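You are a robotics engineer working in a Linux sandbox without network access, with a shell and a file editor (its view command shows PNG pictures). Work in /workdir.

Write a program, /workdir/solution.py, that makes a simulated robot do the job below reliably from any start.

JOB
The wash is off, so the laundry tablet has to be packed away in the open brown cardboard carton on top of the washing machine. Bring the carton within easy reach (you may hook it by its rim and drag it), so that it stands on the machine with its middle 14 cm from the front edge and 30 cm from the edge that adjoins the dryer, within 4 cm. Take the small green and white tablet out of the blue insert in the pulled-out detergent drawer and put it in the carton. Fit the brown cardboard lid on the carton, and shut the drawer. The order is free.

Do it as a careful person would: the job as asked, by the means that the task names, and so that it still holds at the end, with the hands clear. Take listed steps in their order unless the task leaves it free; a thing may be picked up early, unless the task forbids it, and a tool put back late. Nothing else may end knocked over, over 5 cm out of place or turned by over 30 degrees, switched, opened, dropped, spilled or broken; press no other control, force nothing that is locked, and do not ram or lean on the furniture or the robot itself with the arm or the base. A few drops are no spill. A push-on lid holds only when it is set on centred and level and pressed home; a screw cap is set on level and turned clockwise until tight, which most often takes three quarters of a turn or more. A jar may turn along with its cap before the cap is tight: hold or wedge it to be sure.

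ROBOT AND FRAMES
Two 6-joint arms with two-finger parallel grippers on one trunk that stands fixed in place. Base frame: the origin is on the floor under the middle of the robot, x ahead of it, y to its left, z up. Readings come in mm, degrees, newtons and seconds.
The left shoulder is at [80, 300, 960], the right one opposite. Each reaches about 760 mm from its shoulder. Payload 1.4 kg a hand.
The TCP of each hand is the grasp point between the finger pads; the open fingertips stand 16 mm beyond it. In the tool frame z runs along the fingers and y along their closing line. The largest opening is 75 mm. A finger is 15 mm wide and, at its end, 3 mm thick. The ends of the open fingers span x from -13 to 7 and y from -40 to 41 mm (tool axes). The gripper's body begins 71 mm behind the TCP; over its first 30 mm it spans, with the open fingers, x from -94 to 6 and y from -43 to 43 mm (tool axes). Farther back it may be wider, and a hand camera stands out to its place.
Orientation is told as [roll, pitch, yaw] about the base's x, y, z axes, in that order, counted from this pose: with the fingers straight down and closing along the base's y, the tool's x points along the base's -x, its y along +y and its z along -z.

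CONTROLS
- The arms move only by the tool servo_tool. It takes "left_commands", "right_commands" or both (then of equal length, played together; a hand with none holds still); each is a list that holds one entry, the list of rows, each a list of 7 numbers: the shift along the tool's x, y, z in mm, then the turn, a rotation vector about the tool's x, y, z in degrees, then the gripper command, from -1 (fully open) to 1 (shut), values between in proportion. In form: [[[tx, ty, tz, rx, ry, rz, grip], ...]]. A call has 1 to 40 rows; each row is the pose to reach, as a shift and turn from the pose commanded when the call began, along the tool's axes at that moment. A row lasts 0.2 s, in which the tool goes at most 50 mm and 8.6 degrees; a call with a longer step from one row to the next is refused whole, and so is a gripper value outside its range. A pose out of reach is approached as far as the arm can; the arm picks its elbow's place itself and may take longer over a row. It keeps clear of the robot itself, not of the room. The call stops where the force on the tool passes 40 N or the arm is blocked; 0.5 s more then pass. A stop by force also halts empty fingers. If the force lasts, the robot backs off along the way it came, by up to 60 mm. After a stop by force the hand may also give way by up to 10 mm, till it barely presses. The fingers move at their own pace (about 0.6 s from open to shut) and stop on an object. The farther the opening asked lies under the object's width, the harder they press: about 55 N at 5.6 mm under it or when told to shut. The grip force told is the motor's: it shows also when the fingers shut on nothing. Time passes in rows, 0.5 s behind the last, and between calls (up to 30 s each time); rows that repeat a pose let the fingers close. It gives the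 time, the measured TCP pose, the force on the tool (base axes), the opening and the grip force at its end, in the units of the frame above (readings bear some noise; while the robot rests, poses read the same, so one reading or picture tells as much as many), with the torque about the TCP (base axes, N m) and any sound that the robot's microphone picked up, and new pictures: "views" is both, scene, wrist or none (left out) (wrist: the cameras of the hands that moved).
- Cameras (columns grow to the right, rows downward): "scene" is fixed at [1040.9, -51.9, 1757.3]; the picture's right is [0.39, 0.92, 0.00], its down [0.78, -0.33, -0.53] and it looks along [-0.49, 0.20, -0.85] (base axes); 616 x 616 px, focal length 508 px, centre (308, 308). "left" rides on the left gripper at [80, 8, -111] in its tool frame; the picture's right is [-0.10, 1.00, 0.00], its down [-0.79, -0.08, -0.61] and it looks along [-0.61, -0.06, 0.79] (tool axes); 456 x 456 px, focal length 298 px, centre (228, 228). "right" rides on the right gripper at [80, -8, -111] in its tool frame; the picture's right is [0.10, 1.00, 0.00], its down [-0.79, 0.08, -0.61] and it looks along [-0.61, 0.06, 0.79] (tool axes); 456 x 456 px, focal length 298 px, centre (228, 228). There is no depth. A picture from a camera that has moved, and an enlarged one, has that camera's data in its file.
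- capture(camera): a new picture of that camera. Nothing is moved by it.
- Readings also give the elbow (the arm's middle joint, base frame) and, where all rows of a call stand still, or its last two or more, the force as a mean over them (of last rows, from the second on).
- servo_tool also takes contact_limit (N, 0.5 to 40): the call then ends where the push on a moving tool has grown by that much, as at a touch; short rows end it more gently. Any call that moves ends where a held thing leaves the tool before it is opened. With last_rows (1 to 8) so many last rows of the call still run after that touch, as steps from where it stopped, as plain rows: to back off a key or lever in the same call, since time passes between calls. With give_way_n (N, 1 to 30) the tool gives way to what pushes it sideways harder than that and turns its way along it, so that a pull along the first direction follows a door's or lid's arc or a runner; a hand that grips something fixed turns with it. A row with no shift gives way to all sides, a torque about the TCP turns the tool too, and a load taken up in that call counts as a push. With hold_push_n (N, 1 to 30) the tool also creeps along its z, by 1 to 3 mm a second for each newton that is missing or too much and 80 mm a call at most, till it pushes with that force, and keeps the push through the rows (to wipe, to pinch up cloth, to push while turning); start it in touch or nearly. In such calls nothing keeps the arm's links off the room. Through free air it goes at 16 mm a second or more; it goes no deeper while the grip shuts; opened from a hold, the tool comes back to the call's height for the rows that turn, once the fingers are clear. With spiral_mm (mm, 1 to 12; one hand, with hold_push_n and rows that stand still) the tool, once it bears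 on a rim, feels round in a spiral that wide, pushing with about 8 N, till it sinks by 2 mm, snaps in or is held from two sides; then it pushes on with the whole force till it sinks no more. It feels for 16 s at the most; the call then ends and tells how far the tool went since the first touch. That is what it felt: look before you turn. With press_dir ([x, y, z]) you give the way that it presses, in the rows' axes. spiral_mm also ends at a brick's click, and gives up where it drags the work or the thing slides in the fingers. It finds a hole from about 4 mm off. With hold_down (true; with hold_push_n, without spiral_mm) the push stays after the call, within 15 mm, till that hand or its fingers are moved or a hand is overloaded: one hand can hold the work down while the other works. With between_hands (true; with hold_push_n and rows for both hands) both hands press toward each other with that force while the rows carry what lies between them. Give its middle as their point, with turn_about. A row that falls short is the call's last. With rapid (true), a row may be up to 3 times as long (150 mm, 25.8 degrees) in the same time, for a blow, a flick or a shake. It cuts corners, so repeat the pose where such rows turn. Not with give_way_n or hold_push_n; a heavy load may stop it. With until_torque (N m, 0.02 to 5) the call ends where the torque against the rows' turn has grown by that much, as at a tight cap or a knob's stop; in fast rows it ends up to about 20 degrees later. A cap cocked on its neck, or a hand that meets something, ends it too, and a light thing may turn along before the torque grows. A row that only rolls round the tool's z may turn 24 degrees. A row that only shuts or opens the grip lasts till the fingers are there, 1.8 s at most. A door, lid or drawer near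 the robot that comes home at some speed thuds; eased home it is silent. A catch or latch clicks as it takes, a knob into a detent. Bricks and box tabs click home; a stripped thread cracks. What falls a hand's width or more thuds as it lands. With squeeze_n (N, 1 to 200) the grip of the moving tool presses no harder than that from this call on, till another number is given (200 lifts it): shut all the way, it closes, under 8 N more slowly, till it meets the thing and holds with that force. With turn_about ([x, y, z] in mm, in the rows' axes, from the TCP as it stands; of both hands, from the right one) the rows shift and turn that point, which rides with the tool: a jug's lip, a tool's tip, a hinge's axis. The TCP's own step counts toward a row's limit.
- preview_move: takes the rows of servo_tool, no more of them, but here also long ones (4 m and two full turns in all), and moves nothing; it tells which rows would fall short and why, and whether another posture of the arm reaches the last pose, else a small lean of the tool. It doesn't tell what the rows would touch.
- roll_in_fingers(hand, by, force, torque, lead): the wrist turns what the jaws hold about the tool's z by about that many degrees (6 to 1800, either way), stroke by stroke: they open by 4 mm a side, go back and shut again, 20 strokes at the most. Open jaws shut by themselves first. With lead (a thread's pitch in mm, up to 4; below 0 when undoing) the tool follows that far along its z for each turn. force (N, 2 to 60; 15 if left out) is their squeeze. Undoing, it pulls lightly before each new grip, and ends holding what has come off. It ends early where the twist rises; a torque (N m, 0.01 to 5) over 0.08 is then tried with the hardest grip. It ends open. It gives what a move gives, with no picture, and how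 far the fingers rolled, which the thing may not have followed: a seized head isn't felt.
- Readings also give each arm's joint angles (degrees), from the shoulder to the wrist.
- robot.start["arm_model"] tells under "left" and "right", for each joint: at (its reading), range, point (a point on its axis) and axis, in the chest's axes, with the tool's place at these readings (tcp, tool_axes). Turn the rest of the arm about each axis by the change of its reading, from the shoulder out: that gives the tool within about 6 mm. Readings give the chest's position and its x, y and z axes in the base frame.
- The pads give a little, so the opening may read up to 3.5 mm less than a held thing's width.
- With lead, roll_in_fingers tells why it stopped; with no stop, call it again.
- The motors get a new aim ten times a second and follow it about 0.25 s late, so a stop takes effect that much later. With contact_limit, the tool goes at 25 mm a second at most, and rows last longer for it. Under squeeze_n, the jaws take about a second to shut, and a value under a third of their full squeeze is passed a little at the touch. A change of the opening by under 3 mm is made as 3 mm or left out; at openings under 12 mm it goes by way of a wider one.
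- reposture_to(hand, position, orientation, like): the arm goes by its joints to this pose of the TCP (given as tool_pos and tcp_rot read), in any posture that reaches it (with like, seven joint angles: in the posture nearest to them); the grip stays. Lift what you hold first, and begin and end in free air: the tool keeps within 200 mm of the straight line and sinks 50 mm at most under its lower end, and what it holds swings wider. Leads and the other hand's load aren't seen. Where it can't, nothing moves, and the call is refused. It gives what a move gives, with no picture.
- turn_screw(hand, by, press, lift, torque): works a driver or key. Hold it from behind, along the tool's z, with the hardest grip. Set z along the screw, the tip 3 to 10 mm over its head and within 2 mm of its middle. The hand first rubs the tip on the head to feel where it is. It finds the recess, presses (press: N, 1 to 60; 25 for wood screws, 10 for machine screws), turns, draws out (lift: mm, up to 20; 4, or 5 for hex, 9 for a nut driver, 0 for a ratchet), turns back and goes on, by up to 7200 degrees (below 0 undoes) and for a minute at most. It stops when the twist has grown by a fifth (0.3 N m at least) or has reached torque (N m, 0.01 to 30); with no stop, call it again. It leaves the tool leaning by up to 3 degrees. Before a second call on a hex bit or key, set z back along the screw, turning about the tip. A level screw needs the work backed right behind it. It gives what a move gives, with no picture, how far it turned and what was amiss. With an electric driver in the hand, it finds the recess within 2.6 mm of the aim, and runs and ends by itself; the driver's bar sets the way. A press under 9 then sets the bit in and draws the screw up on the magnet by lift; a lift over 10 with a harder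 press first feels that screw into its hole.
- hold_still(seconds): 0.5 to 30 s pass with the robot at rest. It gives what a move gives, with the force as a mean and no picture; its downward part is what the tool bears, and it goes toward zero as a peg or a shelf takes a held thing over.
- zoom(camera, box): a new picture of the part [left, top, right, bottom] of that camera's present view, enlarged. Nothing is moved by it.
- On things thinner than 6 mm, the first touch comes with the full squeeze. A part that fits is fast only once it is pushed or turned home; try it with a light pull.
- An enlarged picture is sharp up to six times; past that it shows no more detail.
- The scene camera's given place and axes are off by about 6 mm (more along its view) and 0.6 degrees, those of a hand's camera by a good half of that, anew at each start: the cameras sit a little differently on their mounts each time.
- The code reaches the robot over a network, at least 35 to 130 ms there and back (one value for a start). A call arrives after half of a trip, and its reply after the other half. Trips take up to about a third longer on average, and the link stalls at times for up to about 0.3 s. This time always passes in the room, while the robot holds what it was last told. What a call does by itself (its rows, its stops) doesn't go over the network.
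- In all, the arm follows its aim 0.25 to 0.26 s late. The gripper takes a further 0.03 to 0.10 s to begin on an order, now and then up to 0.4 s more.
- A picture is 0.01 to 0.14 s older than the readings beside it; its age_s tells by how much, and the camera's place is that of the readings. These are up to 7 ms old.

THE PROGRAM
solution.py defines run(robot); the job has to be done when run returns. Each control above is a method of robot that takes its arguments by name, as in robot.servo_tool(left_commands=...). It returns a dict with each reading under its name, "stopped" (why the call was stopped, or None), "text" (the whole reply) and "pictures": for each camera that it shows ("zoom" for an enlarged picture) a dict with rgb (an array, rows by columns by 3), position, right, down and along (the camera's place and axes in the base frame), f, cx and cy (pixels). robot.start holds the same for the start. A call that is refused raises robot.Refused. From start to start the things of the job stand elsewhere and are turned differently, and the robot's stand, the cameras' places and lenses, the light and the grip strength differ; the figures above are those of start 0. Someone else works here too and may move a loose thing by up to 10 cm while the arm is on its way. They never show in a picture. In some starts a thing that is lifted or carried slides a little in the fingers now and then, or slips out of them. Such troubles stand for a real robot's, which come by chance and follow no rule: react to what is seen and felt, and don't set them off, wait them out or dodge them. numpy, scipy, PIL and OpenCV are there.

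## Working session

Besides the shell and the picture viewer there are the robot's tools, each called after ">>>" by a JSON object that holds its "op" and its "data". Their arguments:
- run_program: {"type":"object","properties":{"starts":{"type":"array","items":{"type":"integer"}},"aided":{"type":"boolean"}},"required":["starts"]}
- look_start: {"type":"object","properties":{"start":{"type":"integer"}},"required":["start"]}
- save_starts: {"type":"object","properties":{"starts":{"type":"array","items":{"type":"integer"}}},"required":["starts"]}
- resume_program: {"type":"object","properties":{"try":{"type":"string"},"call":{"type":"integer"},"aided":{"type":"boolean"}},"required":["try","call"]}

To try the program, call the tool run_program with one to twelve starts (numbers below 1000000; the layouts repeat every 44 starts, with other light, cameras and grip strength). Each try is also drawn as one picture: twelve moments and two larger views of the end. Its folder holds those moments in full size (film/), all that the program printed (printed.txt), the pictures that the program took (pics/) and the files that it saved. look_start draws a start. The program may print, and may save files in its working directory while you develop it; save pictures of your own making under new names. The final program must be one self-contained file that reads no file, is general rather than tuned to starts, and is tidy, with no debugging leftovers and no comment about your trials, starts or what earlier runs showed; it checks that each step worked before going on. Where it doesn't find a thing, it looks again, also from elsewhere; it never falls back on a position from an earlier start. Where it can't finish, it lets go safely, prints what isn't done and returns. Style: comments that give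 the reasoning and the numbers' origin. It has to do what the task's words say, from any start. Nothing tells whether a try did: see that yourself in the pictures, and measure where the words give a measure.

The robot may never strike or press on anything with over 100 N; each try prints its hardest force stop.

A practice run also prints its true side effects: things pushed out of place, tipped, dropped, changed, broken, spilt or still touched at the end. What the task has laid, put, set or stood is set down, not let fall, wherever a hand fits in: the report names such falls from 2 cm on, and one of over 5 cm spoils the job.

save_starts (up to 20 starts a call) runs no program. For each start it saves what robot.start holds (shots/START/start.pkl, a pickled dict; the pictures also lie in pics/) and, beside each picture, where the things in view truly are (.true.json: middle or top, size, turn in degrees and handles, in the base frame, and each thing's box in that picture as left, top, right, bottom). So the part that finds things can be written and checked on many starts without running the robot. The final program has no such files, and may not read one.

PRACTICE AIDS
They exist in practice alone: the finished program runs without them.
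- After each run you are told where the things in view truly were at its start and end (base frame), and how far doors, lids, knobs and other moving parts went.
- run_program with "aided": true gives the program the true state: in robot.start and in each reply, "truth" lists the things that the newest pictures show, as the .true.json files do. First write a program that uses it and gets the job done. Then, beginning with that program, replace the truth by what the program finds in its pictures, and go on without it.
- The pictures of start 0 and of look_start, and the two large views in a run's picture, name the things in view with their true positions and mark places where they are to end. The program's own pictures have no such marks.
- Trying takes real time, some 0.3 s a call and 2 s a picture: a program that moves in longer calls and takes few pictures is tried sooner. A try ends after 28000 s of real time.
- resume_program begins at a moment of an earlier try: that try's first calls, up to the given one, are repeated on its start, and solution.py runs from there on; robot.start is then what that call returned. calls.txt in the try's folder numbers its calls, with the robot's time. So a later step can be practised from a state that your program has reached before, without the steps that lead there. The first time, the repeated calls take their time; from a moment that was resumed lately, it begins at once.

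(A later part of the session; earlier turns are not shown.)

```bash
cd /workdir; cat src/30_vision.py; cat dev/wrap.py dev/rl.py dev/ed.py
```

```text
# ---------------------------------------------------------------- pictures

# What an edge looks like, as weights on the step from outside to inside in tan, in blue and in
# brightness, and on a step of either sign in brightness and in tan.  A weight is the inverse of
# a clear step's slope, in shares of white per pixel.
TAN_EDGE = (35, -8, 0, 0, 0)
BLUE_EDGE = (0, 25, 0, 0, 0)
BRIGHT_EDGE = (0, 0, 25, 0, 0)
ANY_EDGE = (0, 0, 0, 25, 20)


class View:
    """A picture with its camera, and its colours as measures that vanish on white and grey."""

    def __init__(self, picture, camera_error=np.zeros(6), white=None):
        told = np.eye(4)
        told[:3] = np.transpose([picture[key] for key in ("right", "down", "along", "position")])
        self.camera = nudged(told, camera_error)
        self.focal, self.centre = picture["f"], np.array([picture["cx"], picture["cy"]]) - 0.5
        rgb = picture["rgb"].astype(np.float32)
        if white is None:                   # the brightest quarter is mostly the white machines
            total = rgb.sum(2)
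            white = np.median(rgb[total >= np.percentile(total, 75)], 0)
        self.white = white
        red, green, blue = np.moveaxis(rgb / np.float32(white), -1, 0)
        self.bright = (red + green + blue) / 3
        self.tan = (green - blue) - 0.4 * (red - green)     # the red term drops the wooden floor
        self.blue = blue - red
        self.green = np.minimum(green - red, 2.5 * (green - blue) + 0.6 * (green - red))
        self.lime = (green - blue) - 2.5 * (red - green)
        self.cover = np.full(red.shape, 1e6, np.float32)    # depth of whatever hides the things

    def cardboard(self, strict):
        """From +1 where a pixel is tan to -1 where it isn't; 0 where the arms hide it.

        Cardboard has 0.1 to 0.2 of tan for its brightness, the floor and wall under 0.06.
        Brightly lit sides are washed out, but stay warmer than the machine's top; with strict
        under 1 paler ones count too.
        """
        tan, blue, bright = (cv2.GaussianBlur(image, (0, 0), 1.0) for image in (self.tan, self.blue, self.bright))
        vote = np.maximum((tan / (bright + 0.15) - 0.075) / 0.03,
                          np.minimum((-blue / strict - 0.085) / 0.03, (bright - 0.82) / 0.05))
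        return np.clip(vote, -1, 1) * (self.cover > 1e5)

    @property
    def eye(self):
        return self.camera[:3, 3]

    def depth(self, points):
        return (points - self.eye) @ self.camera[:3, 2]

    def pixels(self, points, camera=None):
        camera = self.camera if camera is None else camera
        seen = (points - camera[:3, 3]) @ camera[:3, :3]
        return self.centre + self.focal * seen[..., :2] / np.maximum(seen[..., 2:], 1)

    def on_level(self, pixels, height):
        rays = np.insert((pixels - self.centre) / self.focal, 2, 1, -1) @ self.camera[:3, :3].T
        return self.eye + rays * (height - self.eye[2]) / rays[..., 2:]

    def hide_balls(self, centres, radii):
        depths, pixels = self.depth(centres), self.pixels(centres)
        for i in np.argsort(-depths):
            if depths[i] > 100:             # 6 mm more for the error of the arm's readings
                disc = np.zeros(self.cover.shape, np.uint8)
                cv2.circle(disc, pixels[i].astype(int), int((radii[i] + 6) * self.focal / depths[i]), 1, -1)
                self.cover[(disc > 0) & (self.cover > depths[i])] = depths[i]

    def outline(self, pose, size):
        """A mask of the pixels that a box covers."""
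        mask = np.zeros(self.cover.shape, np.uint8)
        hull = cv2.convexHull(np.round(self.pixels(placed(pose, corners(size)))).astype(np.int32))
        return cv2.fillConvexPoly(mask, hull, 1) > 0

    def shows(self, points):
        return sample(self.cover, self.pixels(points), cv2.INTER_NEAREST) > self.depth(points)


def sample(image, pixels, how=cv2.INTER_LINEAR):
    """The image at (..., 2) pixels; NaN outside."""
    spots = np.float32(pixels).reshape(-1, 2)
    rows = np.resize(spots, (len(spots) // 512 + 1, 512, 2))
    values = cv2.remap(image, rows, None, how, borderMode=cv2.BORDER_CONSTANT, borderValue=np.nan)
    return values.ravel()[:len(spots)].reshape(pixels.shape[:-1])


def blobs(mask):
    """The pixels of each patch of a mask, the largest first."""
    count, labels, stats, _ = cv2.connectedComponentsWithStats(np.uint8(mask))
    order = 1 + np.argsort(-stats[1:count, cv2.CC_STAT_AREA])
    return [np.argwhere(labels == label)[:, ::-1].astype(float) for label in order[:5]]


def pieces(start, end, length=30.0):
    """An edge cut into short pieces (n, 2, 3), leaving out its very ends."""
    start, end = np.array(start, float), np.array(end, float)
    count = max(1, round(norm(end - start) / length))
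    points = start + (end - start) * np.linspace(0.06, 0.94, count + 1)[:, None]
    return np.stack([points[:-1], points[1:]], 1)


def box_edges(size):
    """The pieces of a box's edges, with the normals of the faces to their left and right."""
    ends, faces, unit = [], [], np.eye(3)
    for axis, a, b in itertools.product(range(3), (-1, 1), (-1, 1)):
        first, second = a * unit[(axis + 1) % 3], b * unit[(axis + 2) % 3]
        middle, half = (first + second) * size / 2, np.cross(second, first) * size / 2
        cut = pieces(middle - half, middle + half)
        ends.append(cut)
        faces += [(first, second)] * len(cut)
    return np.concatenate(ends), np.array(faces)


def box_sight(eye, poses, size):
    """A box's edge pieces in the base frame, and for each: +1 or -1 on the outline (the side on
    which the box lies in the picture), else 0; and whether it is a crease between two seen faces."""
    ends, faces = box_edges(size)
    sight = placed(inverse(poses), [eye]) - ends[:, 0]
    seen = np.einsum("...ni,nki->...nk", sight, faces) > 0
    world = placed(poses, ends.reshape(-1, 3)).reshape(poses.shape[:-2] + ends.shape)
    return world, seen[..., 0] * 1 - seen[..., 1] * 1, seen.all(-1)


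def edge_normals(ends):
    along = ends[..., 1, :] - ends[..., 0, :]
    return np.stack([-along[..., 1], along[..., 0]], -1) / (norm(along)[..., None] + 1e-9)


def edge_strength(view, ends, looks, offsets):
    """For each piece (pixel ends), how well the picture shows its kind of edge at each offset."""
    along = ends[:, :1] + (ends[:, 1:] - ends[:, :1]) * np.linspace(0, 1, 9)[:, None]
    spots = along[:, :, None] + edge_normals(ends)[:, None, None] * offsets[:, None]
    tan, blue, bright = (np.nan_to_num(2 * gaussian_filter1d(sample(image, spots).mean(1), 1.8, order=1))
                         for image in (view.tan, view.blue, view.bright))
    steps = np.stack([tan, blue, bright, np.abs(bright), np.abs(tan)], -1)
    return np.maximum(np.einsum("nok,nk->no", steps, looks), 0)


def fit_edges(view, project, looks, spread):
    """Finds the parameters that lay a model's edge pieces on the picture's edges.

    project gives the pieces' pixel ends for some parameters, and spread is how far from zero
    each parameter may well be.  Random draws find the right valley and ever narrower weighted
    least squares its bottom.  Gives the parameters and how well each piece is borne out (0 to 1).
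    """
    spread = np.asarray(spread, float)
    unit, best = np.eye(len(spread)), np.zeros(len(spread))
    draws = np.random.default_rng(0).normal(size=(3000, len(spread))) * np.linspace(0, 1.3, 3000)[:, None]
    for coarse in (True, False, False):
        ends = project(best * spread)
        normals = edge_normals(ends)
        slopes = np.stack([100 * ((project((best + 0.01 * e) * spread) - ends).mean(1) * normals).sum(1)
                           for e in unit], 1)
        reach = np.clip(2.5 * norm(slopes).max(), 5, 70) if coarse else 5
        offsets = np.arange(-reach - 3, reach + 3, 0.5)
        strength = edge_strength(view, ends, looks, offsets)
        before, after = np.roll(strength, 1, 1), np.roll(strength, -1, 1)
        peak = (strength >= before) & (strength > after) & (strength > 0.25) & (np.abs(offsets) < reach + 1)
        place = offsets + peak * 0.25 * (before - after) / np.minimum(before + after - 2 * strength, -1e-9)
        worth = peak * strength / (0.6 + strength)
        keep = np.argsort(-worth, 1)[:, :6]
        place, worth = np.take_along_axis(place, keep, 1), np.take_along_axis(worth, keep, 1)

        def pull(steps, width):
            miss = place - (steps @ slopes.T)[..., None]
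            return worth * np.exp(-0.5 * (miss / width) ** 2)

        def merit(steps, width):
            return pull(steps, width).max(-1).sum(-1) - 0.5 * ((best + steps) ** 2).sum(-1)

        widest = max(reach / 8, 1.5)
        steps = draws[np.argsort(-merit(draws, widest))[:25]] if coarse else 0 * draws[:1]
        for width in np.geomspace(widest, 0.9, 12 if coarse else 4):
            weights = pull(steps, width)
            total = weights.sum(-1)
            aim = (weights * place).sum(-1) / (total + 1e-9)
            trust = total / (total + 0.2) / (0.6 * width) ** 2
            steps = np.linalg.solve(np.einsum("sn,ni,nj->sij", trust, slopes, slopes) + unit,
                                    ((trust * aim) @ slopes - best)[..., None])[..., 0]
        step = steps[np.argmax(merit(steps, 1.2))]
        support = pull(step, 1.5).max(-1)
        best = best + step
    return best * spread, np.minimum(support / 0.45, 1)


def fit_box(view, guess, size, spread, others=(), behind=(), seen=None, pivot=(0, 0, 0)):
    """Fits a cardboard box.  Others may hide it; what is behind it only spoils the contrast.

    The spread counts about a pivot in the box's frame, and the edges in sight are those of the
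    pose seen.  Gives the pose, the share of these that bear it out, and the share in sight.
    """
    seen = guess if seen is None else seen
    ends, side, crease = box_sight(view.eye, seen, size)
    middles = view.pixels(ends.mean(1))

    def over(boxes):
        mask = np.zeros(view.cover.shape, np.float32)
        for box in boxes:
            mask[view.outline(*box)] = 1
        return sample(cv2.dilate(mask, np.ones((7, 7))), middles) > 0

    local, faint = placed(inverse(seen), ends), over(behind)
    level, foot = np.abs(local[:, 1, 2] - local[:, 0, 2]) < 1, local[:, 0, 2] < 1 - size[2] / 2
    local[crease, :, :2] *= 1 - 2 * BEVEL / size[:2]
    looks = np.where(((side == 0) | faint)[:, None], ANY_EDGE, side[:, None] * np.array(TAN_EDGE))
    wanted = ((side != 0) | (crease & level)) & ~(faint & level & foot)
    used = wanted & view.shows(ends).all(1) & ~over(others)
    if used.sum() < 6:
        return guess, 0.0, 0.0
    frame, local = guess @ moved(pivot), local[used] - pivot
    step, support = fit_edges(view, lambda x: view.pixels(placed(nudged(frame, x), local)), looks[used], spread)
    return nudged(frame, step) @ inverse(moved(pivot)), support.mean(), used.sum() / wanted.sum()


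def search_box(view, machine, size, others=(), strict=1.0):
    """The likeliest poses of an upright tan box anywhere on the machine's top, the best first."""
    vote = view.cardboard(strict)
    for box in others:
        vote[view.outline(*box)] = 0
    x, y = combinations(np.arange(LEFT - 10, RIGHT + 60, 10.0), np.arange(FRONT, BACK + 20, 10.0))
    spots = placed(machine, np.stack([x, y, 0 * x + TOP + size[2] / 2], -1))
    spots = spots[sample(vote, view.pixels(spots)) >= 0]
    if not len(spots):
        return []
    index, yaw = combinations(np.arange(len(spots)), np.arange(0, 180, 7.5))
    poses = standing(*spots[index].T, yaw)
    body = np.stack(combinations(*[np.linspace(-0.42, 0.42, n) for n in (5, 4, 2)]), -1) * size
    score = np.nan_to_num(sample(vote, view.pixels(placed(poses, body)))).mean(-1)
    keep = np.argsort(-score)[:2500]
    poses, score = poses[keep], score[keep]
    ends, side, _ = box_sight(view.eye, poses, size)
    ends = view.pixels(ends)
    inward = edge_normals(ends) * side[..., None] * 7 * view.focal / view.depth(poses[0, :3, 3])
    inside, outside = (np.nan_to_num(sample(vote, ends.mean(-2) + sign * inward)) for sign in (1, -1))
    score = score + ((inside - outside) * (side != 0)).sum(-1) / (side != 0).sum(-1)
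    found = []
    for pose in poses[np.argsort(-score)[:200]]:
        if all(norm(pose[:3, 3] - other[:3, 3]) > 25 or abs(wrapped(yaw_of(pose) - yaw_of(other), 180)) > 20
               for other in found):
            found.append(pose)
    return found[:4]


def machine_edges(eye):
    """Edge pieces of the machine and the open drawer, and their looks, for an eye in its frame.

    Seen from above, each edge has its bright or blue side to the right.
    """
    h = INSERT_HALF
    lines = [((LEFT, BACK, 849), (RIGHT, BACK, 849), BRIGHT_EDGE),
             ((RIGHT, 118, 848), (LEFT, 118, 848), BRIGHT_EDGE),        # the groove behind the fascia
             ((LEFT, 113, 846), (RIGHT, 113, 846), BRIGHT_EDGE),
             ((RIGHT, BACK, 846), (RIGHT, 120, 846), BRIGHT_EDGE),
             ((486, 120, 848), (486, 520, 848), BRIGHT_EDGE),           # the dryer's edge
             ((-PANEL_HALF, -71, 818), (PANEL_HALF, -71, 818), BRIGHT_EDGE)]
    if eye[0] > LEFT:
        lines.append(((LEFT, 120, 850), (LEFT, BACK, 850), BRIGHT_EDGE))
    ring = [(-h, -h), (-h, h), (h, h), (h, -h)]
    for a, b in zip(ring, ring[1:] + ring[:1]):
        out = np.add(a, b) / (2 * h)
        if out @ eye[:2] < h:               # the rim is the insert's outline on its far sides
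            lines.append(((*(0.85 * np.array(a) + 0.15 * h * out), INSERT_RIM),
                          (*(0.85 * np.array(b) + 0.15 * h * out), INSERT_RIM), BLUE_EDGE))
    cuts = [pieces(a, b, 35) for a, b, _ in lines]
    return np.concatenate(cuts), np.array([line[2] for line, cut in zip(lines, cuts) for _ in cut], float)


def robot_edges(eye):
    """The outline of the robot's beam and posts, which are darker than the room."""
    ends, side, _ = box_sight(eye, *block(*BEAM))
    cuts = [np.where(side[:, None, None] > 0, ends, ends[:, ::-1])[side != 0]]
    for x, radius, low, high in POSTS:
        across = np.cross([x, 0, 0] - eye, [0, 0, 1])
        across *= radius / norm(across)
        cuts += [pieces([x, 0, low] - across, [x, 0, high] - across),
                 pieces([x, 0, high] + across, [x, 0, low] + across)]
    ends = np.concatenate(cuts)
    return ends, np.tile(-np.array(BRIGHT_EDGE), (len(ends), 1))


def find_machine(view):
    """The machine's pose: the blue insert gives its place, and its edges the way it faces."""
    smooth = cv2.GaussianBlur(view.blue, (0, 0), 1.5)
    best, best_score = None, 0.35
    for patch in blobs(cv2.morphologyEx(np.uint8(smooth > 0.09), cv2.MORPH_CLOSE, np.ones((9, 9))))[:3]:
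        spot = view.on_level(patch.mean(0), (INSERT_FLOOR + INSERT_RIM) / 2)
        if len(patch) < (50 * view.focal / view.depth(spot)) ** 2:
            continue
        poses = standing(spot[0], spot[1], 0, np.arange(0, 360, 5.0))
        x, y = combinations(np.linspace(LEFT + 20, RIGHT - 20, 12), np.linspace(FRONT + 10, BACK - 20, 10))
        level = sample(view.bright, view.pixels(placed(poses, np.stack([x, y, 0 * x + TOP], -1))))
        whiteness = np.nan_to_num(np.clip((level - 0.72) / 0.15, -1, 1)).mean(-1)
        for pose in poses[np.argsort(-whiteness)[:12]]:
            ends, looks = machine_edges(placed(inverse(pose), [view.eye])[0])
            used = view.shows(placed(pose, ends)).all(1)
            if used.sum() < 20:
                continue
            step, support = fit_edges(view, lambda s: view.pixels(placed(nudged(pose, s), ends[used])),
                                      looks[used], [12, 12, 5, 0.4, 0.4, 3])
            if support.mean() > best_score:
                best, best_score = nudged(pose, step * [1, 1, 0, 0, 0, 1]), support.mean()
    return best


def calibrate(view, machine, boxes):
    """The camera's error and the machine's pose, from one fit to all straight edges in sight.

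    The machine's top and the boxes on it fix the camera's height and lean; the robot's own frame
    ties it to the base frame.
    """
    frames = [np.eye(4), machine] + [pose for pose, _ in boxes]
    parts = [robot_edges(view.eye), machine_edges(placed(inverse(machine), [view.eye])[0])]
    for pose, size in boxes:
        ends, side, _ = box_sight(view.eye, pose, size)
        parts.append((placed(inverse(pose), ends[side != 0]), side[side != 0, None] * np.array(TAN_EDGE)))
    used = [view.shows(placed(frame, ends)).all(1) for frame, (ends, _) in zip(frames, parts)]

    def frame_at(values, i):
        x, y, yaw = values[3 + 3 * i:6 + 3 * i] if i else (0, 0, 0)
        return nudged(frames[i], np.array([x, y, 0, 0, 0, yaw]))

    def project(values):
        points = [placed(frame_at(values, i), parts[i][0][used[i]]) for i in range(len(frames))]
        return view.pixels(np.concatenate(points), nudged(view.camera, values[:6]))

    looks = np.concatenate([part[1][keep] for part, keep in zip(parts, used)])
    # The things were found with the camera as told, so they line up as they are, and only the
    # robot may be far off.  The search therefore starts from joint shifts of camera and things.
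    mix = np.eye(3 + 3 * len(frames))
    for i in range(1, len(frames)):
        lever = frames[i][:3, 3] - view.eye
        mix[3 + 3 * i:5 + 3 * i, :2] = np.eye(2)
        mix[3 + 3 * i:6 + 3 * i, 5] = np.radians(-lever[1]), np.radians(lever[0]), 1
        drop = view.eye[2] - TOP
        mix[3 + 3 * i:5 + 3 * i, 2] = lever[:2] / drop
        mix[3 + 3 * i, 4], mix[4 + 3 * i, 3] = -np.radians(drop), np.radians(drop)
    spread = [5, 5, 5, 0.4, 0.4, 0.4] + [4, 4, 0.6] * (len(frames) - 1)
    values, _ = fit_edges(view, lambda v: project(mix @ v), looks, spread)
    values = mix @ values
    return values[:6], frame_at(values, 1)
"development wrapper: logs the calls, the steps and the truth; restores the state on a resume"
import sys,pickle,glob,os,time,traceback
import numpy as np
import sol
from sol import *
np.set_printoptions(linewidth=220,suppress=True)
NAMES={'keepsake box':'carton','keepsake box lid':'lid','laundry tablet':'tablet','washing machine detergent drawer':'drawer'}
class Proxy:
    def __init__(s,robot): s.r=robot; s.start=robot.start; s.Refused=robot.Refused; s.log=[]; s.T={}; s.n=0; s.job=None; s.note(robot.start); s.trace=open('trace.txt','w')
    def note(s,r):
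        ch=[]
        for t in r.get('truth',[]) or []:
            k=NAMES.get(t['name'])
            if k:
                v=(t.get('centre'),t.get('yaw'),t.get('tilt'))
                if k not in s.T or v!=(s.T[k].get('centre'),s.T[k].get('yaw'),s.T[k].get('tilt')): ch.append(f"{k} {v}")
                s.T[k]=t
        return ch
    def __getattr__(s,name):
        def f(**k):
            r=getattr(s.r,name)(**k); s.n+=1; s.log.append((name,k,r)); ch=s.note(r)
            who=[x.name for x in traceback.extract_stack() if x.filename.endswith('sol.py')][2:-1]
            line=f"{s.n} {'.'.join(who)} "
            for h in HANDS:
                if h+'_commands' in k:
                    extra=[l for l in r['text'].split('\n') if not l.startswith(('left_','right_','chest','time_s')) and 'joints allow' not in l]
                    line+=f"{h[0]} x{len(k[h+'_commands'][0])} t{r['time_s']} {r[h+'_tool_pos']} {r[h+'_tcp_rot']} F{r[h+'_wrist_force']} gap {r[h+'_finger_gap']} {r[h+'_grip_force']} {r['stopped'] or ''} {extra or ''}"
            print(line,*ch,file=s.trace,flush=True)
            return r
        return f
def err(p,t,period=180):
    if p is None or t is None: return None
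    return np.append(p[:3,3]-t['centre'],wrapped(yaw_of(p)-t['yaw'],period)).round(1).tolist()
def where(sc,p): return None if p is None else f"({sc.local(p[:3,3])[0]:.0f},{sc.local(p[:3,3])[1]:.0f},{wrapped(yaw_of(p)-yaw_of(sc.machine),180):.0f})"
SC=('camera_error','white','machine','carton','lid','soap','tablet','drawer_out','packed')
def run(robot,verbose=True):
    P=Proxy(robot); job=Job(P); sc=job.scene; states={}
    ns=job.next_step
    def key(r): return (round(r['time_s'],1),*r['left_tool_pos'],*r['right_tool_pos'])
    def next_step():
        states[key(job.link.readings)]=pickle.dumps(({k:getattr(sc,k) for k in SC},{k:v for k,v in job.__dict__.items() if k not in('link','arms','scene','planner','next_step','get_bearings')},{h:(a.aim,a.gap) for h,a in job.arms.items()}))
        pickle.dump(states,open('states.pkl','wb'))
        t=time.process_time(); st=ns()
        e=' '.join(f"{k}{err(getattr(sc,k),P.T.get(k))}" for k in ('carton','lid','tablet') if k in P.T and not(k=='tablet' and sc.packed))
        d=''
        if st and len(st)>1 and isinstance(st[1],Plan) and st[1].arm:
            d=f"{st[1].arm.hand} c{st[1].cost:.0f} dip{np.degrees(np.arcsin(-st[1].poses[1][2,2])):.0f}"
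            if len(st)>2 and isinstance(st[2],np.ndarray) and st[2].ndim==3: d+=' to '+where(sc,st[2][-1])
        print(f"[{P.n}] C{where(sc,sc.carton)} L{where(sc,sc.lid)} {e} -> {st and st[0].__name__} {d} {time.process_time()-t:.0f}s")
        return st
    job.next_step=next_step
    if robot.start['time_s']>1:
        best=(1e9,None)
        for f in sorted(glob.glob('/workdir/runs/*/states.pkl')):
            for k,v in pickle.load(open(f,'rb')).items():
                d=np.abs(np.subtract(k,key(robot.start))).sum()
                if d<=best[0]: best=(d,v,f)
        print('state',round(best[0],1),best[2],key(robot.start))
        a,b,c=pickle.loads(best[1]); sc.__dict__.update(a); job.__dict__.update(b)
        for h in c: job.arms[h].aim,job.arms[h].gap=c[h]
    try: job.work()
    finally:
        for n,k,r in P.log:
            for p in r.get('pictures',{}).values(): p['rgb']=np.asarray(p['rgb'])
        pickle.dump(P.log,open('log.pkl','wb'))
"helpers to replay run logs"
import sys,pickle,glob,re
sys.path.insert(0,'/workdir/dev')
from sol import *
import viz
np.set_printoptions(linewidth=200,suppress=True,precision=2)
class Run:
    def __init__(s,name):
        s.d='/workdir/runs/'+name; s.log=pickle.load(open(s.d+'/log.pkl','rb')); s.lines=open(s.d+'/trace.txt').read().split('\n')
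    def calls(s,w): return [int(l.split()[0]) for l in s.lines if w in l]
    def pic(s,k): return list(s.log[k-1][2]['pictures'].values())[0]
    def truth(s,k):
        T={}
        for n,_,r in s.log[:k]:
            for t in r.get('truth') or []: T[t['name']]=t
        return T
    def scene(s,k,upto=None):
        "a scene whose robot replays the log from call k on; the machine is located as in the run"
        run=s
        class R:
            class Refused(Exception): pass
            n=k-1
            def capture(r,camera): r.n+=1; return run.log[r.n-1][2]
            def zoom(r,camera,box): r.n+=1; return run.log[r.n-1][2]
        def readings(k): return next(r for n,_,r in s.log[:k][::-1] if 'left_tool_pos' in r and n=='servo_tool')
        r=R(); r.start=dict(readings(k)); r.start['pictures']=viz.load(0)[0]['pictures']
        l=Link(r); sc=Scene(l,{h:Arm(l,h) for h in HANDS})
        c=s.calls('locate.wide')[-1]; r.n=c-1; l.readings=readings(c); sc.locate()
        r.n=k-1; l.readings=readings(k)
        return sc
def sub(f,a,b,n=1):
    f='/workdir/'+f; s=open(f).read(); assert s.count(a)>=1,(f,a); open(f,'w').write(s.replace(a,b,n))
def between(f,a,b,new):
    f='/workdir/'+f; s=open(f).read(); i=s.index(a); j=s.index(b,i) if b else len(s); open(f,'w').write(s[:i]+new+s[j:])
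H,A,V,M,S,P,J=('src/'+n+'.py' for n in '10_head 20_arm 30_vision 40_motion 50_scene 60_plan 70_job'.split())
```

```bash
cd /workdir; cat runs/022_start3/printed.txt | cut -c1-220 | head -60; sed -n 1,75p runs/022_start3/trace.txt | cut -c1-230
```

```text
[10] C(268,417,8) L(-14,259,73) carton[-0.3, 2.0, 0.0, 0.2] lid[-2.3, 2.6, 0.5, 0.0] tablet[0.7, -1.0, 0.0, -0.4] -> pack_tablet left c10 dip76 0s
hand fix [  3.4 -20.8] -0.0
Setback: something holds the hand back
[40] C(267,417,9) L(-14,258,73) carton[-1.1, 3.1, 0.0, -0.5] lid[-2.2, 2.4, 0.5, 0.0] tablet[0.9, -0.9, 0.0, 0.1] -> pack_tablet left c11 dip70 0s
hand fix [  3.  -26.1] 3.0
Setback: something holds the hand back
[56] C(267,417,9) L(-14,258,73) carton[-1.1, 3.2, 0.0, -0.5] lid[-2.3, 2.5, 0.5, 0.0] tablet[0.5, -1.2, 0.0, 0.5] -> pack_tablet left c9 dip76 0s
hand fix [  1.6 -22.3] 3.0
Setback: something holds the hand back
[87] C(267,417,9) L(-14,259,73) carton[-1.2, 3.7, 0.0, -0.3] lid[-2.3, 2.6, 0.5, -0.0] tablet[1.0, -1.2, 0.0, 0.2] -> pack_tablet left c9 dip82 0s
hand fix [ -0.6 -21.5] 3.0
Setback: something holds the hand back
[118] C(267,417,9) L(-14,258,73) carton[-1.3, 3.5, 0.0, -0.2] lid[-2.3, 2.5, 0.5, 0.0] tablet[1.5, -1.3, 0.0, -0.3] -> pack_tablet left c15 dip70 0s
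hand fix [ -1.2 -17.9] 3.0
Setback: something holds the hand back
[132] C(267,417,9) L(-14,258,73) carton[-1.3, 3.5, 0.0, -0.2] lid[-2.2, 2.4, 0.5, 0.0] tablet[0.9, -1.1, 0.0, 0.2] -> pack_tablet left c15 dip70 0s
hand fix [ -1.1 -17.3] 3.0
Setback: something holds the hand back
[145] C(267,417,9) L(-13,258,73) carton[-1.3, 3.5, 0.0, -0.2] lid[-2.2, 2.4, 0.5, 0.0] tablet[1.7, -1.4, 0.0, 0.3] -> pack_tablet left c10 dip82 0s
hand fix [ -7.3 -20.7] -1.0
Setback: something holds the hand back
[163] C(267,417,9) L(-13,258,73) carton[-1.3, 3.5, 0.0, -0.2] lid[-2.1, 2.3, 0.5, 0.0] tablet[0.7, -1.6, 0.0, 0.3] -> slide_lid left c0 dip78 to (-60,230,73) 0s
Setback: no way is found to bring tablet and carton together
Not done: the tablet isn't in the carton; the drawer isn't shut; the lid isn't home; the carton isn't in its place
1 get_bearings.glide.play l x3 t1.2 [318.6, 297.7, 941.3] [-0.2, -14.0, -0.6] F[5.6, -0.4, 1.5] gap 75.0 0.1  
2 get_bearings.glide.play r x4 t2.5 [406.6, -298.6, 960.0] [0.3, -13.5, 0.3] F[4.0, 0.2, 0.5] gap 75.0 0.0  
3 get_bearings.locate.wide_view 
4 get_bearings.stand_back.travel.play l x6 t5.9 [271.2, 298.7, 1084.9] [-0.1, -34.6, -0.2] F[1.1, 1.0, -0.5] gap 75.0 0.1  
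5 get_bearings.stand_back.travel.play r x5 t7.5 [305.8, -299.6, 1016.1] [0.2, -15.0, 0.2] F[2.7, -0.7, 1.6] gap 75.0 0.0  
6 get_bearings.locate.wide_view 
7 survey.wide_view 
8 survey.measure_apart.measure.close_view 
9 survey.measure_apart.measure.close_view 
10 find_tablet.close_view 
11 pack_tablet.grip.play l x1 t10.5 [271.3, 299.2, 1084.9] [0.1, -34.6, -0.2] F[-0.4, 0.9, -1.6] gap 60.0 0.0  
12 pack_tablet.travel.play l x21 t15.3 [394.5, -57.3, 831.0] [-0.3, -14.1, -12.4] F[-3.8, 3.2, 0.2] gap 60.0 0.2  
13 pack_tablet.settle.glide.play l x1 t16.1 [395.5, -57.0, 829.2] [-0.3, -14.1, -12.3] F[-3.2, 3.4, 1.0] gap 60.0 0.1  
14 pack_tablet.hand_view 
15 pack_tablet.reach.glide.play l x8 t18.3 [405.0, -80.7, 790.7] [-0.3, -14.6, -12.6] F[-4.7, 6.7, 1.9] gap 60.0 0.1  
16 pack_tablet.reach.settle.glide.play l x1 t19.0 [403.3, -77.9, 786.3] [0.3, -13.8, -12.4] F[-6.5, 6.7, 1.2] gap 60.0 0.0  
17 pack_tablet.carrying.reach.glide.play l x3 t20.2 [404.8, -78.8, 773.8] [0.3, -13.8, -12.3] F[-6.7, 6.4, 5.0] gap 59.7 0.1   tablet ([404.0, -59.0, 754.0], -90.0, 0)
18 pack_tablet.carrying.reach.settle.glide.play l x1 t20.9 [406.8, -78.9, 770.6] [0.1, -14.1, -12.1] F[-3.2, 4.7, 5.4] gap 59.7 0.1  
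19 pack_tablet.carrying.reach.settle.glide.play l x1 t21.7 [408.2, -78.6, 768.3] [-0.1, -14.1, -12.1] F[-5.0, 6.3, 7.8] gap 59.7 0.0  
20 pack_tablet.carrying.reach.settle.glide.play l x1 t22.4 [408.2, -78.9, 768.0] [-0.1, -14.1, -12.1] F[-2.4, 2.1, 9.8] gap 59.7 0.0  
21 pack_tablet.carrying.grip.play l x1 t24.4 [410.2, -86.0, 767.3] [-1.7, -14.9, -12.5] F[-4.7, 5.8, 8.3] gap 39.9 16.4   tablet ([403.0, -66.0, 754.0], -99.0, 0)
22 pack_tablet.carrying.glide.play l x6 t26.1 [393.5, -75.7, 785.5] [0.3, -12.6, -13.3] F[6.3, -6.3, -1.9] gap 39.9 16.2   tablet ([385.0, -56.0, 770.0], -99.0, 3)
23 pack_tablet.travel.play l x39 t34.5 [648.4, 323.5, 993.2] [-24.5, -45.2, 22.0] F[-4.2, -1.0, -2.0] gap 39.6 15.9   tablet ([642.0, 315.0, 964.0], -85.0, 40)
24 pack_tablet.carton_stands_still.measure.close_view 
25 pack_tablet.settle.glide.play l x1 t35.4 [649.4, 324.1, 990.9] [-24.4, -45.0, 22.0] F[-7.9, -1.4, -2.0] gap 39.6 16.3   tablet ([643.0, 315.0, 962.0], -85.0, 40)
26 pack_tablet.reach.glide.play l x16 t39.4 [656.6, 327.9, 896.3] [-17.8, -36.4, 18.0] F[-14.3, -1.6, 1.2] gap 39.6 16.1   tablet ([644.0, 322.0, 872.0], -82.0, 29)
27 pack_tablet.reach.settle.glide.play l x2 t40.3 [659.5, 327.0, 893.1] [-17.5, -36.8, 17.7] F[-9.7, 0.0, 4.1] gap 39.6 16.8   tablet ([646.0, 321.0, 870.0], -82.0, 23)
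28 pack_tablet.reach.settle.glide.play l x2 t41.2 [660.1, 326.4, 890.8] [-17.5, -37.0, 17.6] F[-9.7, -0.1, 6.6] gap 39.6 16.3   tablet ([646.0, 321.0, 870.0], -83.0, 20)
29 pack_tablet.reach.settle.glide.play l x1 t42.0 [661.3, 326.7, 890.8] [-17.2, -36.4, 17.4] F[-7.4, 0.0, 5.6] gap 39.6 16.0   carton ([672.0, 358.0, 898.0], 9.0, 0) tablet ([646.0, 321.0, 869.0], -83.0, 19)
30 pack_tablet.carrying.glide.play l x23 t47.1 [650.6, 323.7, 981.6] [-23.7, -44.0, 21.5] F[9.8, 0.5, 0.7] gap 39.6 16.1   carton ([672.0, 357.0, 898.0], 9.0, 0) tablet ([640.0, 317.0, 956.0], -85.0, 18)
31 pack_tablet.carrying.travel.play l x40 t55.8 [427.8, -67.7, 830.2] [-3.9, -17.2, -10.4] F[3.3, -1.3, 0.8] gap 39.6 16.1   tablet ([416.0, -48.0, 817.0], -102.0, 15)
32 pack_tablet.carrying.travel.play l x3 t56.9 [395.1, -78.4, 800.7] [-0.4, -13.5, -13.4] F[-0.7, 1.5, 0.0] gap 39.6 16.3   tablet ([385.0, -57.0, 790.0], -104.0, 19)
33 pack_tablet.carrying.glide.play l x6 t58.6 [406.5, -86.9, 767.6] [-1.2, -14.9, -12.9] F[-7.0, 8.1, 9.0] gap 39.6 16.1   tablet ([395.0, -67.0, 758.0], -104.0, 17)
34 pack_tablet.carrying.grip.play l x1 t59.6 [408.4, -78.9, 768.1] [-0.1, -14.4, -12.4] F[-1.1, 3.8, 9.4] gap 59.1 0.1   tablet ([395.0, -65.0, 754.0], -105.0, 0)
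35 pack_tablet.carrying.glide.play l x6 t61.4 [394.8, -74.3, 786.0] [1.1, -12.9, -13.2] F[4.4, -2.7, -2.1] gap 59.4 0.1   tablet ([392.0, -62.0, 754.0], -107.0, 0)
36 stand_back.travel.play l x21 t66.1 [273.0, 299.9, 1090.1] [0.0, -35.4, 0.1] F[0.7, -1.4, 3.5] gap 59.4 0.0  
37 survey.wide_view 
38 survey.measure_apart.measure.close_view 
39 survey.measure_apart.measure.close_view 
40 find_tablet.close_view 
41 pack_tablet.grip.play l x1 t67.6 [273.0, 299.9, 1090.1] [0.0, -35.4, 0.1] F[2.7, -1.4, 1.8] gap 59.4 0.1  
42 pack_tablet.travel.play l x21 t72.4 [382.4, -56.4, 831.9] [-0.3, -20.7, -28.9] F[-1.0, 3.0, 0.1] gap 59.4 0.1  
43 pack_tablet.settle.glide.play l x1 t73.1 [381.3, -55.6, 824.9] [-0.1, -20.0, -28.7] F[-2.7, 4.7, 1.0] gap 59.4 0.1  
44 pack_tablet.hand_view 
45 pack_tablet.reach.glide.play l x9 t75.5 [389.0, -87.0, 791.7] [-0.2, -19.9, -28.7] F[-3.9, 5.4, 2.2] gap 59.4 0.1   tablet ([392.0, -63.0, 754.0], -107.0, 0)
46 pack_tablet.reach.settle.glide.play l x1 t76.3 [390.5, -87.8, 790.8] [-0.1, -20.4, -28.8] F[-0.7, 0.9, 2.5] gap 59.4 0.1   tablet ([392.0, -63.0, 754.0], -106.0, 0)
47 pack_tablet.reach.settle.glide.play l x1 t77.0 [390.1, -86.2, 787.7] [0.1, -20.3, -29.1] F[-5.1, 6.7, 3.0] gap 59.4 0.0   tablet ([392.0, -64.0, 754.0], -106.0, 0)
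48 pack_tablet.carrying.reach.glide.play l x4 t78.4 [391.1, -85.5, 786.1] [-0.1, -19.3, -29.3] F[-4.7, 4.9, 10.3] gap 59.1 0.1  
49 pack_tablet.carrying.reach.settle.glide.play l x3 t79.5 [390.9, -86.3, 784.3] [-0.1, -19.3, -29.7] F[-7.2, 9.7, 18.4] gap 59.1 0.1  
50 pack_tablet.carrying.reach.settle.glide.play l x1 t80.3 [391.2, -86.2, 784.2] [-0.1, -19.3, -29.6] F[-4.0, 5.7, 20.4] gap 59.1 0.1  
51 pack_tablet.carrying.reach.settle.glide.play l x1 t81.2 [390.2, -87.2, 784.1] [-0.2, -19.4, -29.5] F[-3.1, 5.1, 20.4] gap 59.1 0.1  
52 stand_back.travel.play l x30 t87.9 [271.9, 298.9, 1091.0] [-0.2, -36.1, -0.3] F[1.0, -1.5, 2.3] gap 59.4 0.2   tablet ([395.0, -57.0, 754.0], -100.0, 0)
53 survey.wide_view 
54 survey.measure_apart.measure.close_view 
55 survey.measure_apart.measure.close_view 
56 find_tablet.close_view 
57 pack_tablet.grip.play l x1 t89.4 [271.9, 298.9, 1090.9] [-0.2, -36.0, -0.3] F[0.1, -2.0, 1.0] gap 59.4 0.1  
58 pack_tablet.travel.play l x21 t94.2 [387.1, -56.6, 831.3] [-0.5, -14.2, -9.5] F[-8.5, 8.6, 0.1] gap 59.4 0.0  
59 pack_tablet.settle.glide.play l x1 t94.9 [387.0, -56.9, 828.4] [-0.2, -14.2, -9.6] F[-3.8, 4.4, -0.4] gap 59.4 0.1  
60 pack_tablet.hand_view 
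61 pack_tablet.reach.glide.play l x8 t97.1 [392.4, -81.3, 791.6] [-0.1, -13.9, -9.2] F[-3.2, 4.0, 2.0] gap 59.4 0.0  
62 pack_tablet.reach.settle.glide.play l x1 t97.9 [390.4, -79.3, 782.9] [0.2, -13.8, -9.7] F[1.6, -1.5, 1.0] gap 59.4 0.0  
63 pack_tablet.reach.settle.glide.play l x1 t98.6 [390.1, -77.5, 783.8] [0.4, -13.6, -9.7] F[-1.9, 2.0, -1.3] gap 59.4 0.1  
64 pack_tablet.reach.settle.glide.play l x1 t99.4 [392.1, -79.8, 788.1] [0.2, -14.0, -9.6] F[-2.5, 3.3, -0.1] gap 59.4 0.1  
65 pack_tablet.carrying.reach.glide.play l x4 t100.7 [398.4, -83.6, 776.3] [-0.7, -15.0, -9.1] F[-1.6, 2.4, 3.4] gap 59.4 0.1  
66 pack_tablet.carrying.reach.settle.glide.play l x2 t101.7 [397.6, -81.7, 769.5] [-0.4, -14.8, -9.2] F[-1.0, 1.1, 3.7] gap 59.4 0.1  
67 pack_tablet.carrying.reach.settle.glide.play l x1 t102.4 [398.2, -81.3, 768.8] [-0.4, -14.8, -9.1] F[0.1, -0.6, 6.5] gap 59.4 0.1  
68 pack_tablet.carrying.reach.settle.glide.play l x1 t103.2 [397.2, -81.7, 768.8] [-0.4, -14.4, -9.5] F[-1.2, 2.8, 6.4] gap 59.1 0.0  
69 pack_tablet.carrying.grip.play l x1 t105.1 [398.6, -84.6, 768.0] [-1.2, -14.3, -9.5] F[4.2, -4.7, 8.0] gap 40.2 17.2   tablet ([391.0, -64.0, 754.0], -105.0, 0)
70 pack_tablet.carrying.glide.play l x6 t106.9 [376.0, -67.8, 787.6] [2.2, -10.2, -10.8] F[0.8, 0.9, -2.6] gap 39.9 16.7   tablet ([369.0, -47.0, 773.0], -105.0, 6)
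71 pack_tablet.travel.play l x28 t113.0 [645.6, 323.0, 995.2] [-24.8, -45.1, 22.4] F[-1.9, -0.3, 0.4] gap 39.9 16.3   tablet ([640.0, 316.0, 969.0], -89.0, 37)
72 pack_tablet.carton_stands_still.measure.close_view 
73 pack_tablet.settle.glide.play l x1 t113.9 [647.1, 323.4, 991.4] [-24.7, -45.0, 22.3] F[-2.4, -2.6, 0.3] gap 39.9 15.5   tablet ([641.0, 316.0, 965.0], -89.0, 37)
74 pack_tablet.reach.glide.play l x16 t118.2 [654.5, 326.4, 892.7] [-17.4, -36.4, 17.5] F[-6.8, -1.2, 2.3] gap 39.9 16.4   tablet ([643.0, 322.0, 871.0], -85.0, 24)
75 pack_tablet.reach.settle.glide.play l x2 t119.1 [655.4, 326.1, 891.5] [-16.9, -36.7, 17.3] F[-0.6, 0.6, 5.8] gap 39.6 17.1   tablet ([644.0, 322.0, 870.0], -85.0, 22)
```

```bash
cd /workdir; cat runs/022_start38/printed.txt | cut -c1-200 | head -40; grep -n "put_lid_on" runs/022_start38/trace.txt | cut -d: -f2- | cut -c1-250 | head -48
```

```text
[10] C(311,474,10) L(1,356,-6) carton[0.6, 2.7, 0.0, -0.6] lid[-2.9, 3.0, 0.5, 0.5] tablet[2.1, -0.6, 0.0, -0.0] -> drag_carton left c2 dip33 to (209,289,52) 0s
[26] C(213,289,53) L(0,356,-6) carton[0.4, 0.8, 0.0, -0.5] lid[-3.9, 3.2, 0.5, 0.2] tablet[2.3, -0.6, 0.0, -0.2] -> pack_tablet left c15 dip64 0s
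hand fix [-0.2  9. ] -5.0
[47] C(212,289,53) L(0,356,-6) carton[1.0, 0.9, 0.0, -0.6] lid[-3.9, 3.4, 0.5, 0.4] -> shut_drawer right c6 dip30 0s
drawer 1.3 [ -9.9 -20.5   4.8]
[69] C(212,289,53) L(0,356,-6) carton[1.0, 0.9, 0.0, -0.6] lid[-3.7, 3.3, 0.5, 0.4] -> slide_lid left c0 dip78 to (-37,370,-6) 1s
[87] C(212,289,53) L(-39,373,-5) carton[1.0, 0.9, 0.0, -0.6] lid[-1.9, 2.5, 0.5, 0.7] -> drag_carton left c2 dip51 to (166,242,38) 1s
[104] C(165,241,38) L(-37,371,-6) carton[-0.8, 1.1, 0.0, -0.7] lid[-0.5, 1.2, 0.5, 0.4] -> put_lid_on right c7 dip12 1s
Setback: the fingers missed
[117] C(165,241,38) L(-33,371,-6) carton[-0.8, 1.1, 0.0, -0.7] lid[-1.6, 2.3, 0.5, -0.0] -> put_lid_on right c7 dip12 1s
Setback: the right arm has no clear way
[135] C(165,241,38) L(-33,369,-6) carton[-0.8, 1.1, 0.0, -0.6] lid[-1.2, 2.2, 0.5, -0.1] -> put_lid_on right c7 dip12 1s
Setback: stopped in row 5 (right hand): the held thing left the tool; the commanded pose is now the measured one
[150] C(165,241,38) L(-27,367,-5) carton[-0.8, 1.1, 0.0, -0.6] lid[-1.5, 1.8, 0.5, -0.2] -> put_lid_on right c8 dip12 1s
Setback: the fingers missed
[162] C(165,241,38) L(-24,368,-5) carton[-0.8, 1.1, 0.0, -0.6] lid[-1.3, 1.9, 0.5, -0.7] -> put_lid_on right c11 dip12 1s
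Setback: the fingers missed
[175] C(165,241,38) L(-20,369,-4) carton[-0.8, 1.1, 0.0, -0.7] lid[-1.7, 1.5, 0.5, 0.1] -> slide_lid left c0 dip78 to (-37,370,-4) 1s
[193] C(165,241,38) L(-38,371,-4) carton[-0.8, 1.1, 0.0, -0.7] lid[-1.0, 2.2, 0.5, 0.2] -> put_lid_on right c7 dip12 1s
Setback: the fingers missed
[206] C(165,241,38) L(-35,371,-4) carton[-0.8, 1.1, 0.0, -0.6] lid[-1.4, 1.8, 0.5, -0.2] -> put_lid_on right c7 dip12 1s
Setback: stopped in row 5 (right hand): the held thing left the tool; the commanded pose is now the measured one
[221] C(165,241,38) L(-27,369,-4) carton[-0.8, 1.1, 0.0, -0.6] lid[1.0, 1.1, 0.5, 0.4] -> put_lid_on right c8 dip12 1s
held change [ 8.2  7.  12.7 -1.3 -4.4 -1. ]
[244] C(169,236,41) L(146,212,40) carton[0.3, 1.4, 0.0, -0.4] lid[1.8, -0.2, -1.0, -0.7] -> nudge_lid right c0 dip4 0s
stroke 42 [-22.  -2.  47.] 7.5
stroke 30 [-3. -3. 48.] 6.8
stroke 11 [-3. -1. 49.] 6.6
stroke 11 [-3. -2. 48.] 6.7
[263] C(172,237,41) L(173,234,41) carton[1.7, 0.2, 0.0, -0.3] lid[2.8, -0.9, -0.1, -0.4] -> press_lid left c5 dip52 0s
[274] C(175,237,40) L(177,234,40) carton[0.9, 0.9, 0.0, 0.2] lid[2.8, -1.2, 0.0, 0.1] -> None  0s
Done.
105 put_lid_on.grip.play r x1 t146.0 [273.3, -299.5, 1089.2] [0.1, -35.4, 0.3] F[-0.3, -0.1, 0.5] gap 62.3 0.2  
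106 put_lid_on.travel.play r x26 t151.8 [283.2, 255.9, 880.2] [78.3, 0.3, -65.8] F[0.0, 0.4, -0.4] gap 62.3 0.1  
107 put_lid_on.lid_stands_still.measure.close_view 
108 put_lid_on.settle.glide.play r x1 t152.7 [282.1, 255.6, 875.2] [78.0, -0.1, -65.7] F[-0.9, -6.5, 3.8] gap 62.3 0.0  
109 put_lid_on.carrying.reach.glide.play r x6 t154.5 [318.9, 276.8, 868.1] [78.4, 0.7, -65.5] F[-2.6, -4.9, 3.5] gap 62.3 0.0  
110 put_lid_on.carrying.reach.settle.glide.play r x1 t155.3 [320.7, 276.3, 866.0] [78.0, 0.2, -65.2] F[0.8, 1.6, -0.1] gap 62.3 0.1  
111 put_lid_on.carrying.grip.play r x1 t158.8 [320.5, 276.2, 864.0] [77.7, -0.2, -65.3] F[-1.5, -3.5, 1.8] gap 0.0 23.3   lid ([424.0, 262.0, 862.0], -6.0, 0)
112 put_lid_on.carrying.grip.play r x1 t160.0 [320.4, 276.2, 864.1] [77.7, -0.2, -65.3] F[-1.5, -1.6, 2.0] gap 61.4 0.0  
113 put_lid_on.carrying.glide.play r x5 t161.6 [284.2, 256.3, 858.2] [76.6, -1.8, -65.2] F[0.7, 4.6, -3.4] gap 61.4 0.1  
118 put_lid_on.grip.play r x1 t169.6 [270.5, -299.5, 1086.1] [0.0, -35.0, -0.3] F[-1.3, 2.3, -2.5] gap 61.4 0.0  
119 put_lid_on.travel.play r x26 t175.4 [286.8, 255.0, 878.5] [78.0, 0.1, -66.3] F[-0.5, -3.6, 1.7] gap 61.4 0.1  
120 put_lid_on.lid_stands_still.measure.close_view 
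121 put_lid_on.settle.glide.play r x1 t176.3 [285.4, 257.9, 876.2] [78.1, 0.1, -66.2] F[-0.8, -3.8, 2.1] gap 61.4 0.0  
122 put_lid_on.carrying.reach.glide.play r x6 t178.1 [323.0, 278.8, 868.2] [78.4, 0.4, -65.7] F[-2.3, -7.6, 4.6] gap 61.4 0.1  
123 put_lid_on.carrying.reach.settle.glide.play r x1 t178.9 [325.1, 277.9, 867.6] [78.3, 0.4, -65.8] F[-1.4, -3.1, 1.6] gap 61.4 0.0  
124 put_lid_on.carrying.reach.settle.glide.play r x1 t179.7 [325.7, 277.2, 866.4] [78.1, 0.0, -65.9] F[-0.2, -1.0, 2.2] gap 61.4 0.1  
125 put_lid_on.carrying.grip.play r x1 t182.4 [326.1, 276.0, 862.7] [77.5, -0.6, -65.9] F[-1.1, -0.7, 1.9] gap 23.6 20.5   lid ([425.0, 263.0, 866.0], -6.0, 2)
126 put_lid_on.carrying.glide.play r x5 t184.0 [324.8, 274.0, 890.3] [76.6, -1.7, -65.7] F[3.1, 8.9, -5.0] gap 23.6 20.8   lid ([424.0, 261.0, 892.0], -6.0, 3)
127 put_lid_on.measure_held.close_view  lid ([424.0, 260.0, 892.0], -6.0, 3)
128 put_lid_on.carrying.glide.play r x1 t185.7 [325.6, 273.5, 889.6] [76.5, -1.8, -65.8] F[1.7, 4.8, -3.7] gap 23.6 20.1  
129 put_lid_on.carrying.glide.play r x5 t187.3 [325.5, 273.7, 861.6] [77.1, -1.2, -65.9] F[-2.2, -5.3, 2.9] gap 23.6 19.4   lid ([424.0, 260.0, 866.0], -6.0, 2)
130 put_lid_on.carrying.grip.play r x1 t188.7 [325.0, 273.8, 861.9] [77.1, -1.2, -65.8] F[-1.2, 1.5, 0.3] gap 61.7 0.0   lid ([424.0, 260.0, 862.0], -6.0, 0)
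131 put_lid_on.carrying.glide.play r x5 t190.3 [287.9, 255.8, 857.1] [76.7, -1.9, -65.9] F[1.9, 4.4, -2.5] gap 61.7 0.0  
136 put_lid_on.grip.play r x1 t193.4 [269.8, 253.3, 883.8] [78.6, 2.1, -65.4] F[0.8, 3.8, -2.2] gap 61.7 0.1  
137 put_lid_on.travel.play r x2 t194.4 [284.4, 256.0, 888.9] [78.9, 1.4, -66.5] F[-1.9, -1.2, 3.2] gap 61.7 0.0  
138 put_lid_on.lid_stands_still.measure.close_view 
139 put_lid_on.settle.glide.play r x2 t195.5 [284.9, 255.0, 875.2] [78.0, 0.1, -66.1] F[-1.9, -4.1, 1.4] gap 61.7 0.0  
140 put_lid_on.carrying.reach.glide.play r x6 t197.3 [326.8, 274.9, 869.3] [78.2, 0.4, -66.3] F[-2.7, -8.5, 3.7] gap 61.7 0.1  
141 put_lid_on.carrying.reach.settle.glide.play r x1 t198.1 [326.6, 274.7, 865.6] [78.0, -0.1, -66.0] F[-0.7, -1.8, 2.2] gap 61.7 0.1  
142 put_lid_on.carrying.grip.play r x1 t200.8 [326.4, 274.7, 865.4] [78.0, -0.1, -66.0] F[-1.8, -2.2, 1.7] gap 23.6 20.0   lid ([425.0, 261.0, 867.0], -6.0, 2)
143 put_lid_on.carrying.glide.play r x5 t202.4 [326.4, 272.8, 892.2] [76.9, -1.4, -66.0] F[0.7, 4.8, -4.2] gap 23.6 18.8   lid ([425.0, 259.0, 895.0], -6.0, 5)
144 put_lid_on.measure_held.close_view 
145 put_lid_on.carrying.glide.play r x1 t204.2 [326.2, 272.9, 892.0] [76.9, -1.4, -66.0] F[1.2, 3.9, -3.8] gap 23.6 18.4  
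146 put_lid_on.carrying.glide.play r x5 t206.4 [326.3, 274.1, 862.9] [77.6, -0.8, -66.0] F[-1.4, -0.7, 0.5] gap 0.0 28.7 stopped in row 5 (right hand): the held thing left the tool; the commanded pose is now the measured one ['stopped in row 5 (right
151 put_lid_on.grip.play r x1 t214.8 [272.8, -299.3, 1089.2] [0.1, -35.6, -0.2] F[1.3, -1.0, 0.5] gap 61.7 0.1  
152 put_lid_on.travel.play r x25 t220.4 [290.9, 233.2, 882.7] [78.5, 0.4, -65.1] F[-0.8, 0.6, 2.8] gap 61.7 0.1  
153 put_lid_on.lid_stands_still.measure.close_view 
154 put_lid_on.settle.glide.play r x1 t221.2 [289.9, 232.3, 874.5] [78.0, -0.2, -65.1] F[0.0, -2.8, 3.0] gap 61.7 0.0  
155 put_lid_on.carrying.reach.glide.play r x6 t223.2 [328.4, 249.0, 865.9] [78.1, 0.4, -65.3] F[-0.6, -5.1, 0.2] gap 61.7 0.0  
156 put_lid_on.carrying.grip.play r x1 t226.8 [328.5, 250.2, 865.6] [78.2, 0.3, -65.3] F[-1.1, -0.1, 2.3] gap 0.0 42.4   lid ([433.0, 259.0, 862.0], -4.0, 0)
157 put_lid_on.carrying.grip.play r x1 t228.0 [328.4, 250.0, 864.0] [77.8, 0.0, -65.3] F[0.1, -3.5, 2.1] gap 62.0 0.0  
158 put_lid_on.carrying.glide.play r x5 t229.5 [291.6, 232.8, 858.4] [76.7, -1.6, -65.2] F[1.0, 3.8, -3.3] gap 62.0 0.1  
163 put_lid_on.grip.play r x1 t238.8 [269.1, -299.1, 1090.3] [-0.1, -35.3, 0.0] F[0.0, 0.6, 2.2] gap 62.0 0.1  
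164 put_lid_on.travel.play r x25 t244.4 [291.8, 195.9, 881.0] [78.4, 0.2, -64.8] F[0.7, 2.8, -0.2] gap 62.0 0.1  
165 put_lid_on.lid_stands_still.measure.close_view 
166 put_lid_on.settle.glide.play r x1 t245.3 [289.8, 195.4, 874.1] [78.0, -0.2, -64.7] F[-0.7, -0.2, 1.8] gap 62.0 0.1  
167 put_lid_on.carrying.reach.glide.play r x6 t247.1 [327.9, 214.1, 866.6] [78.4, 0.6, -64.9] F[-1.9, -3.7, 2.8] gap 62.0 0.1  
168 put_lid_on.carrying.reach.settle.glide.play r x1 t247.9 [329.9, 214.3, 863.3] [77.6, 0.1, -64.5] F[-1.6, -3.1, 1.2] gap 62.0 0.1  
```

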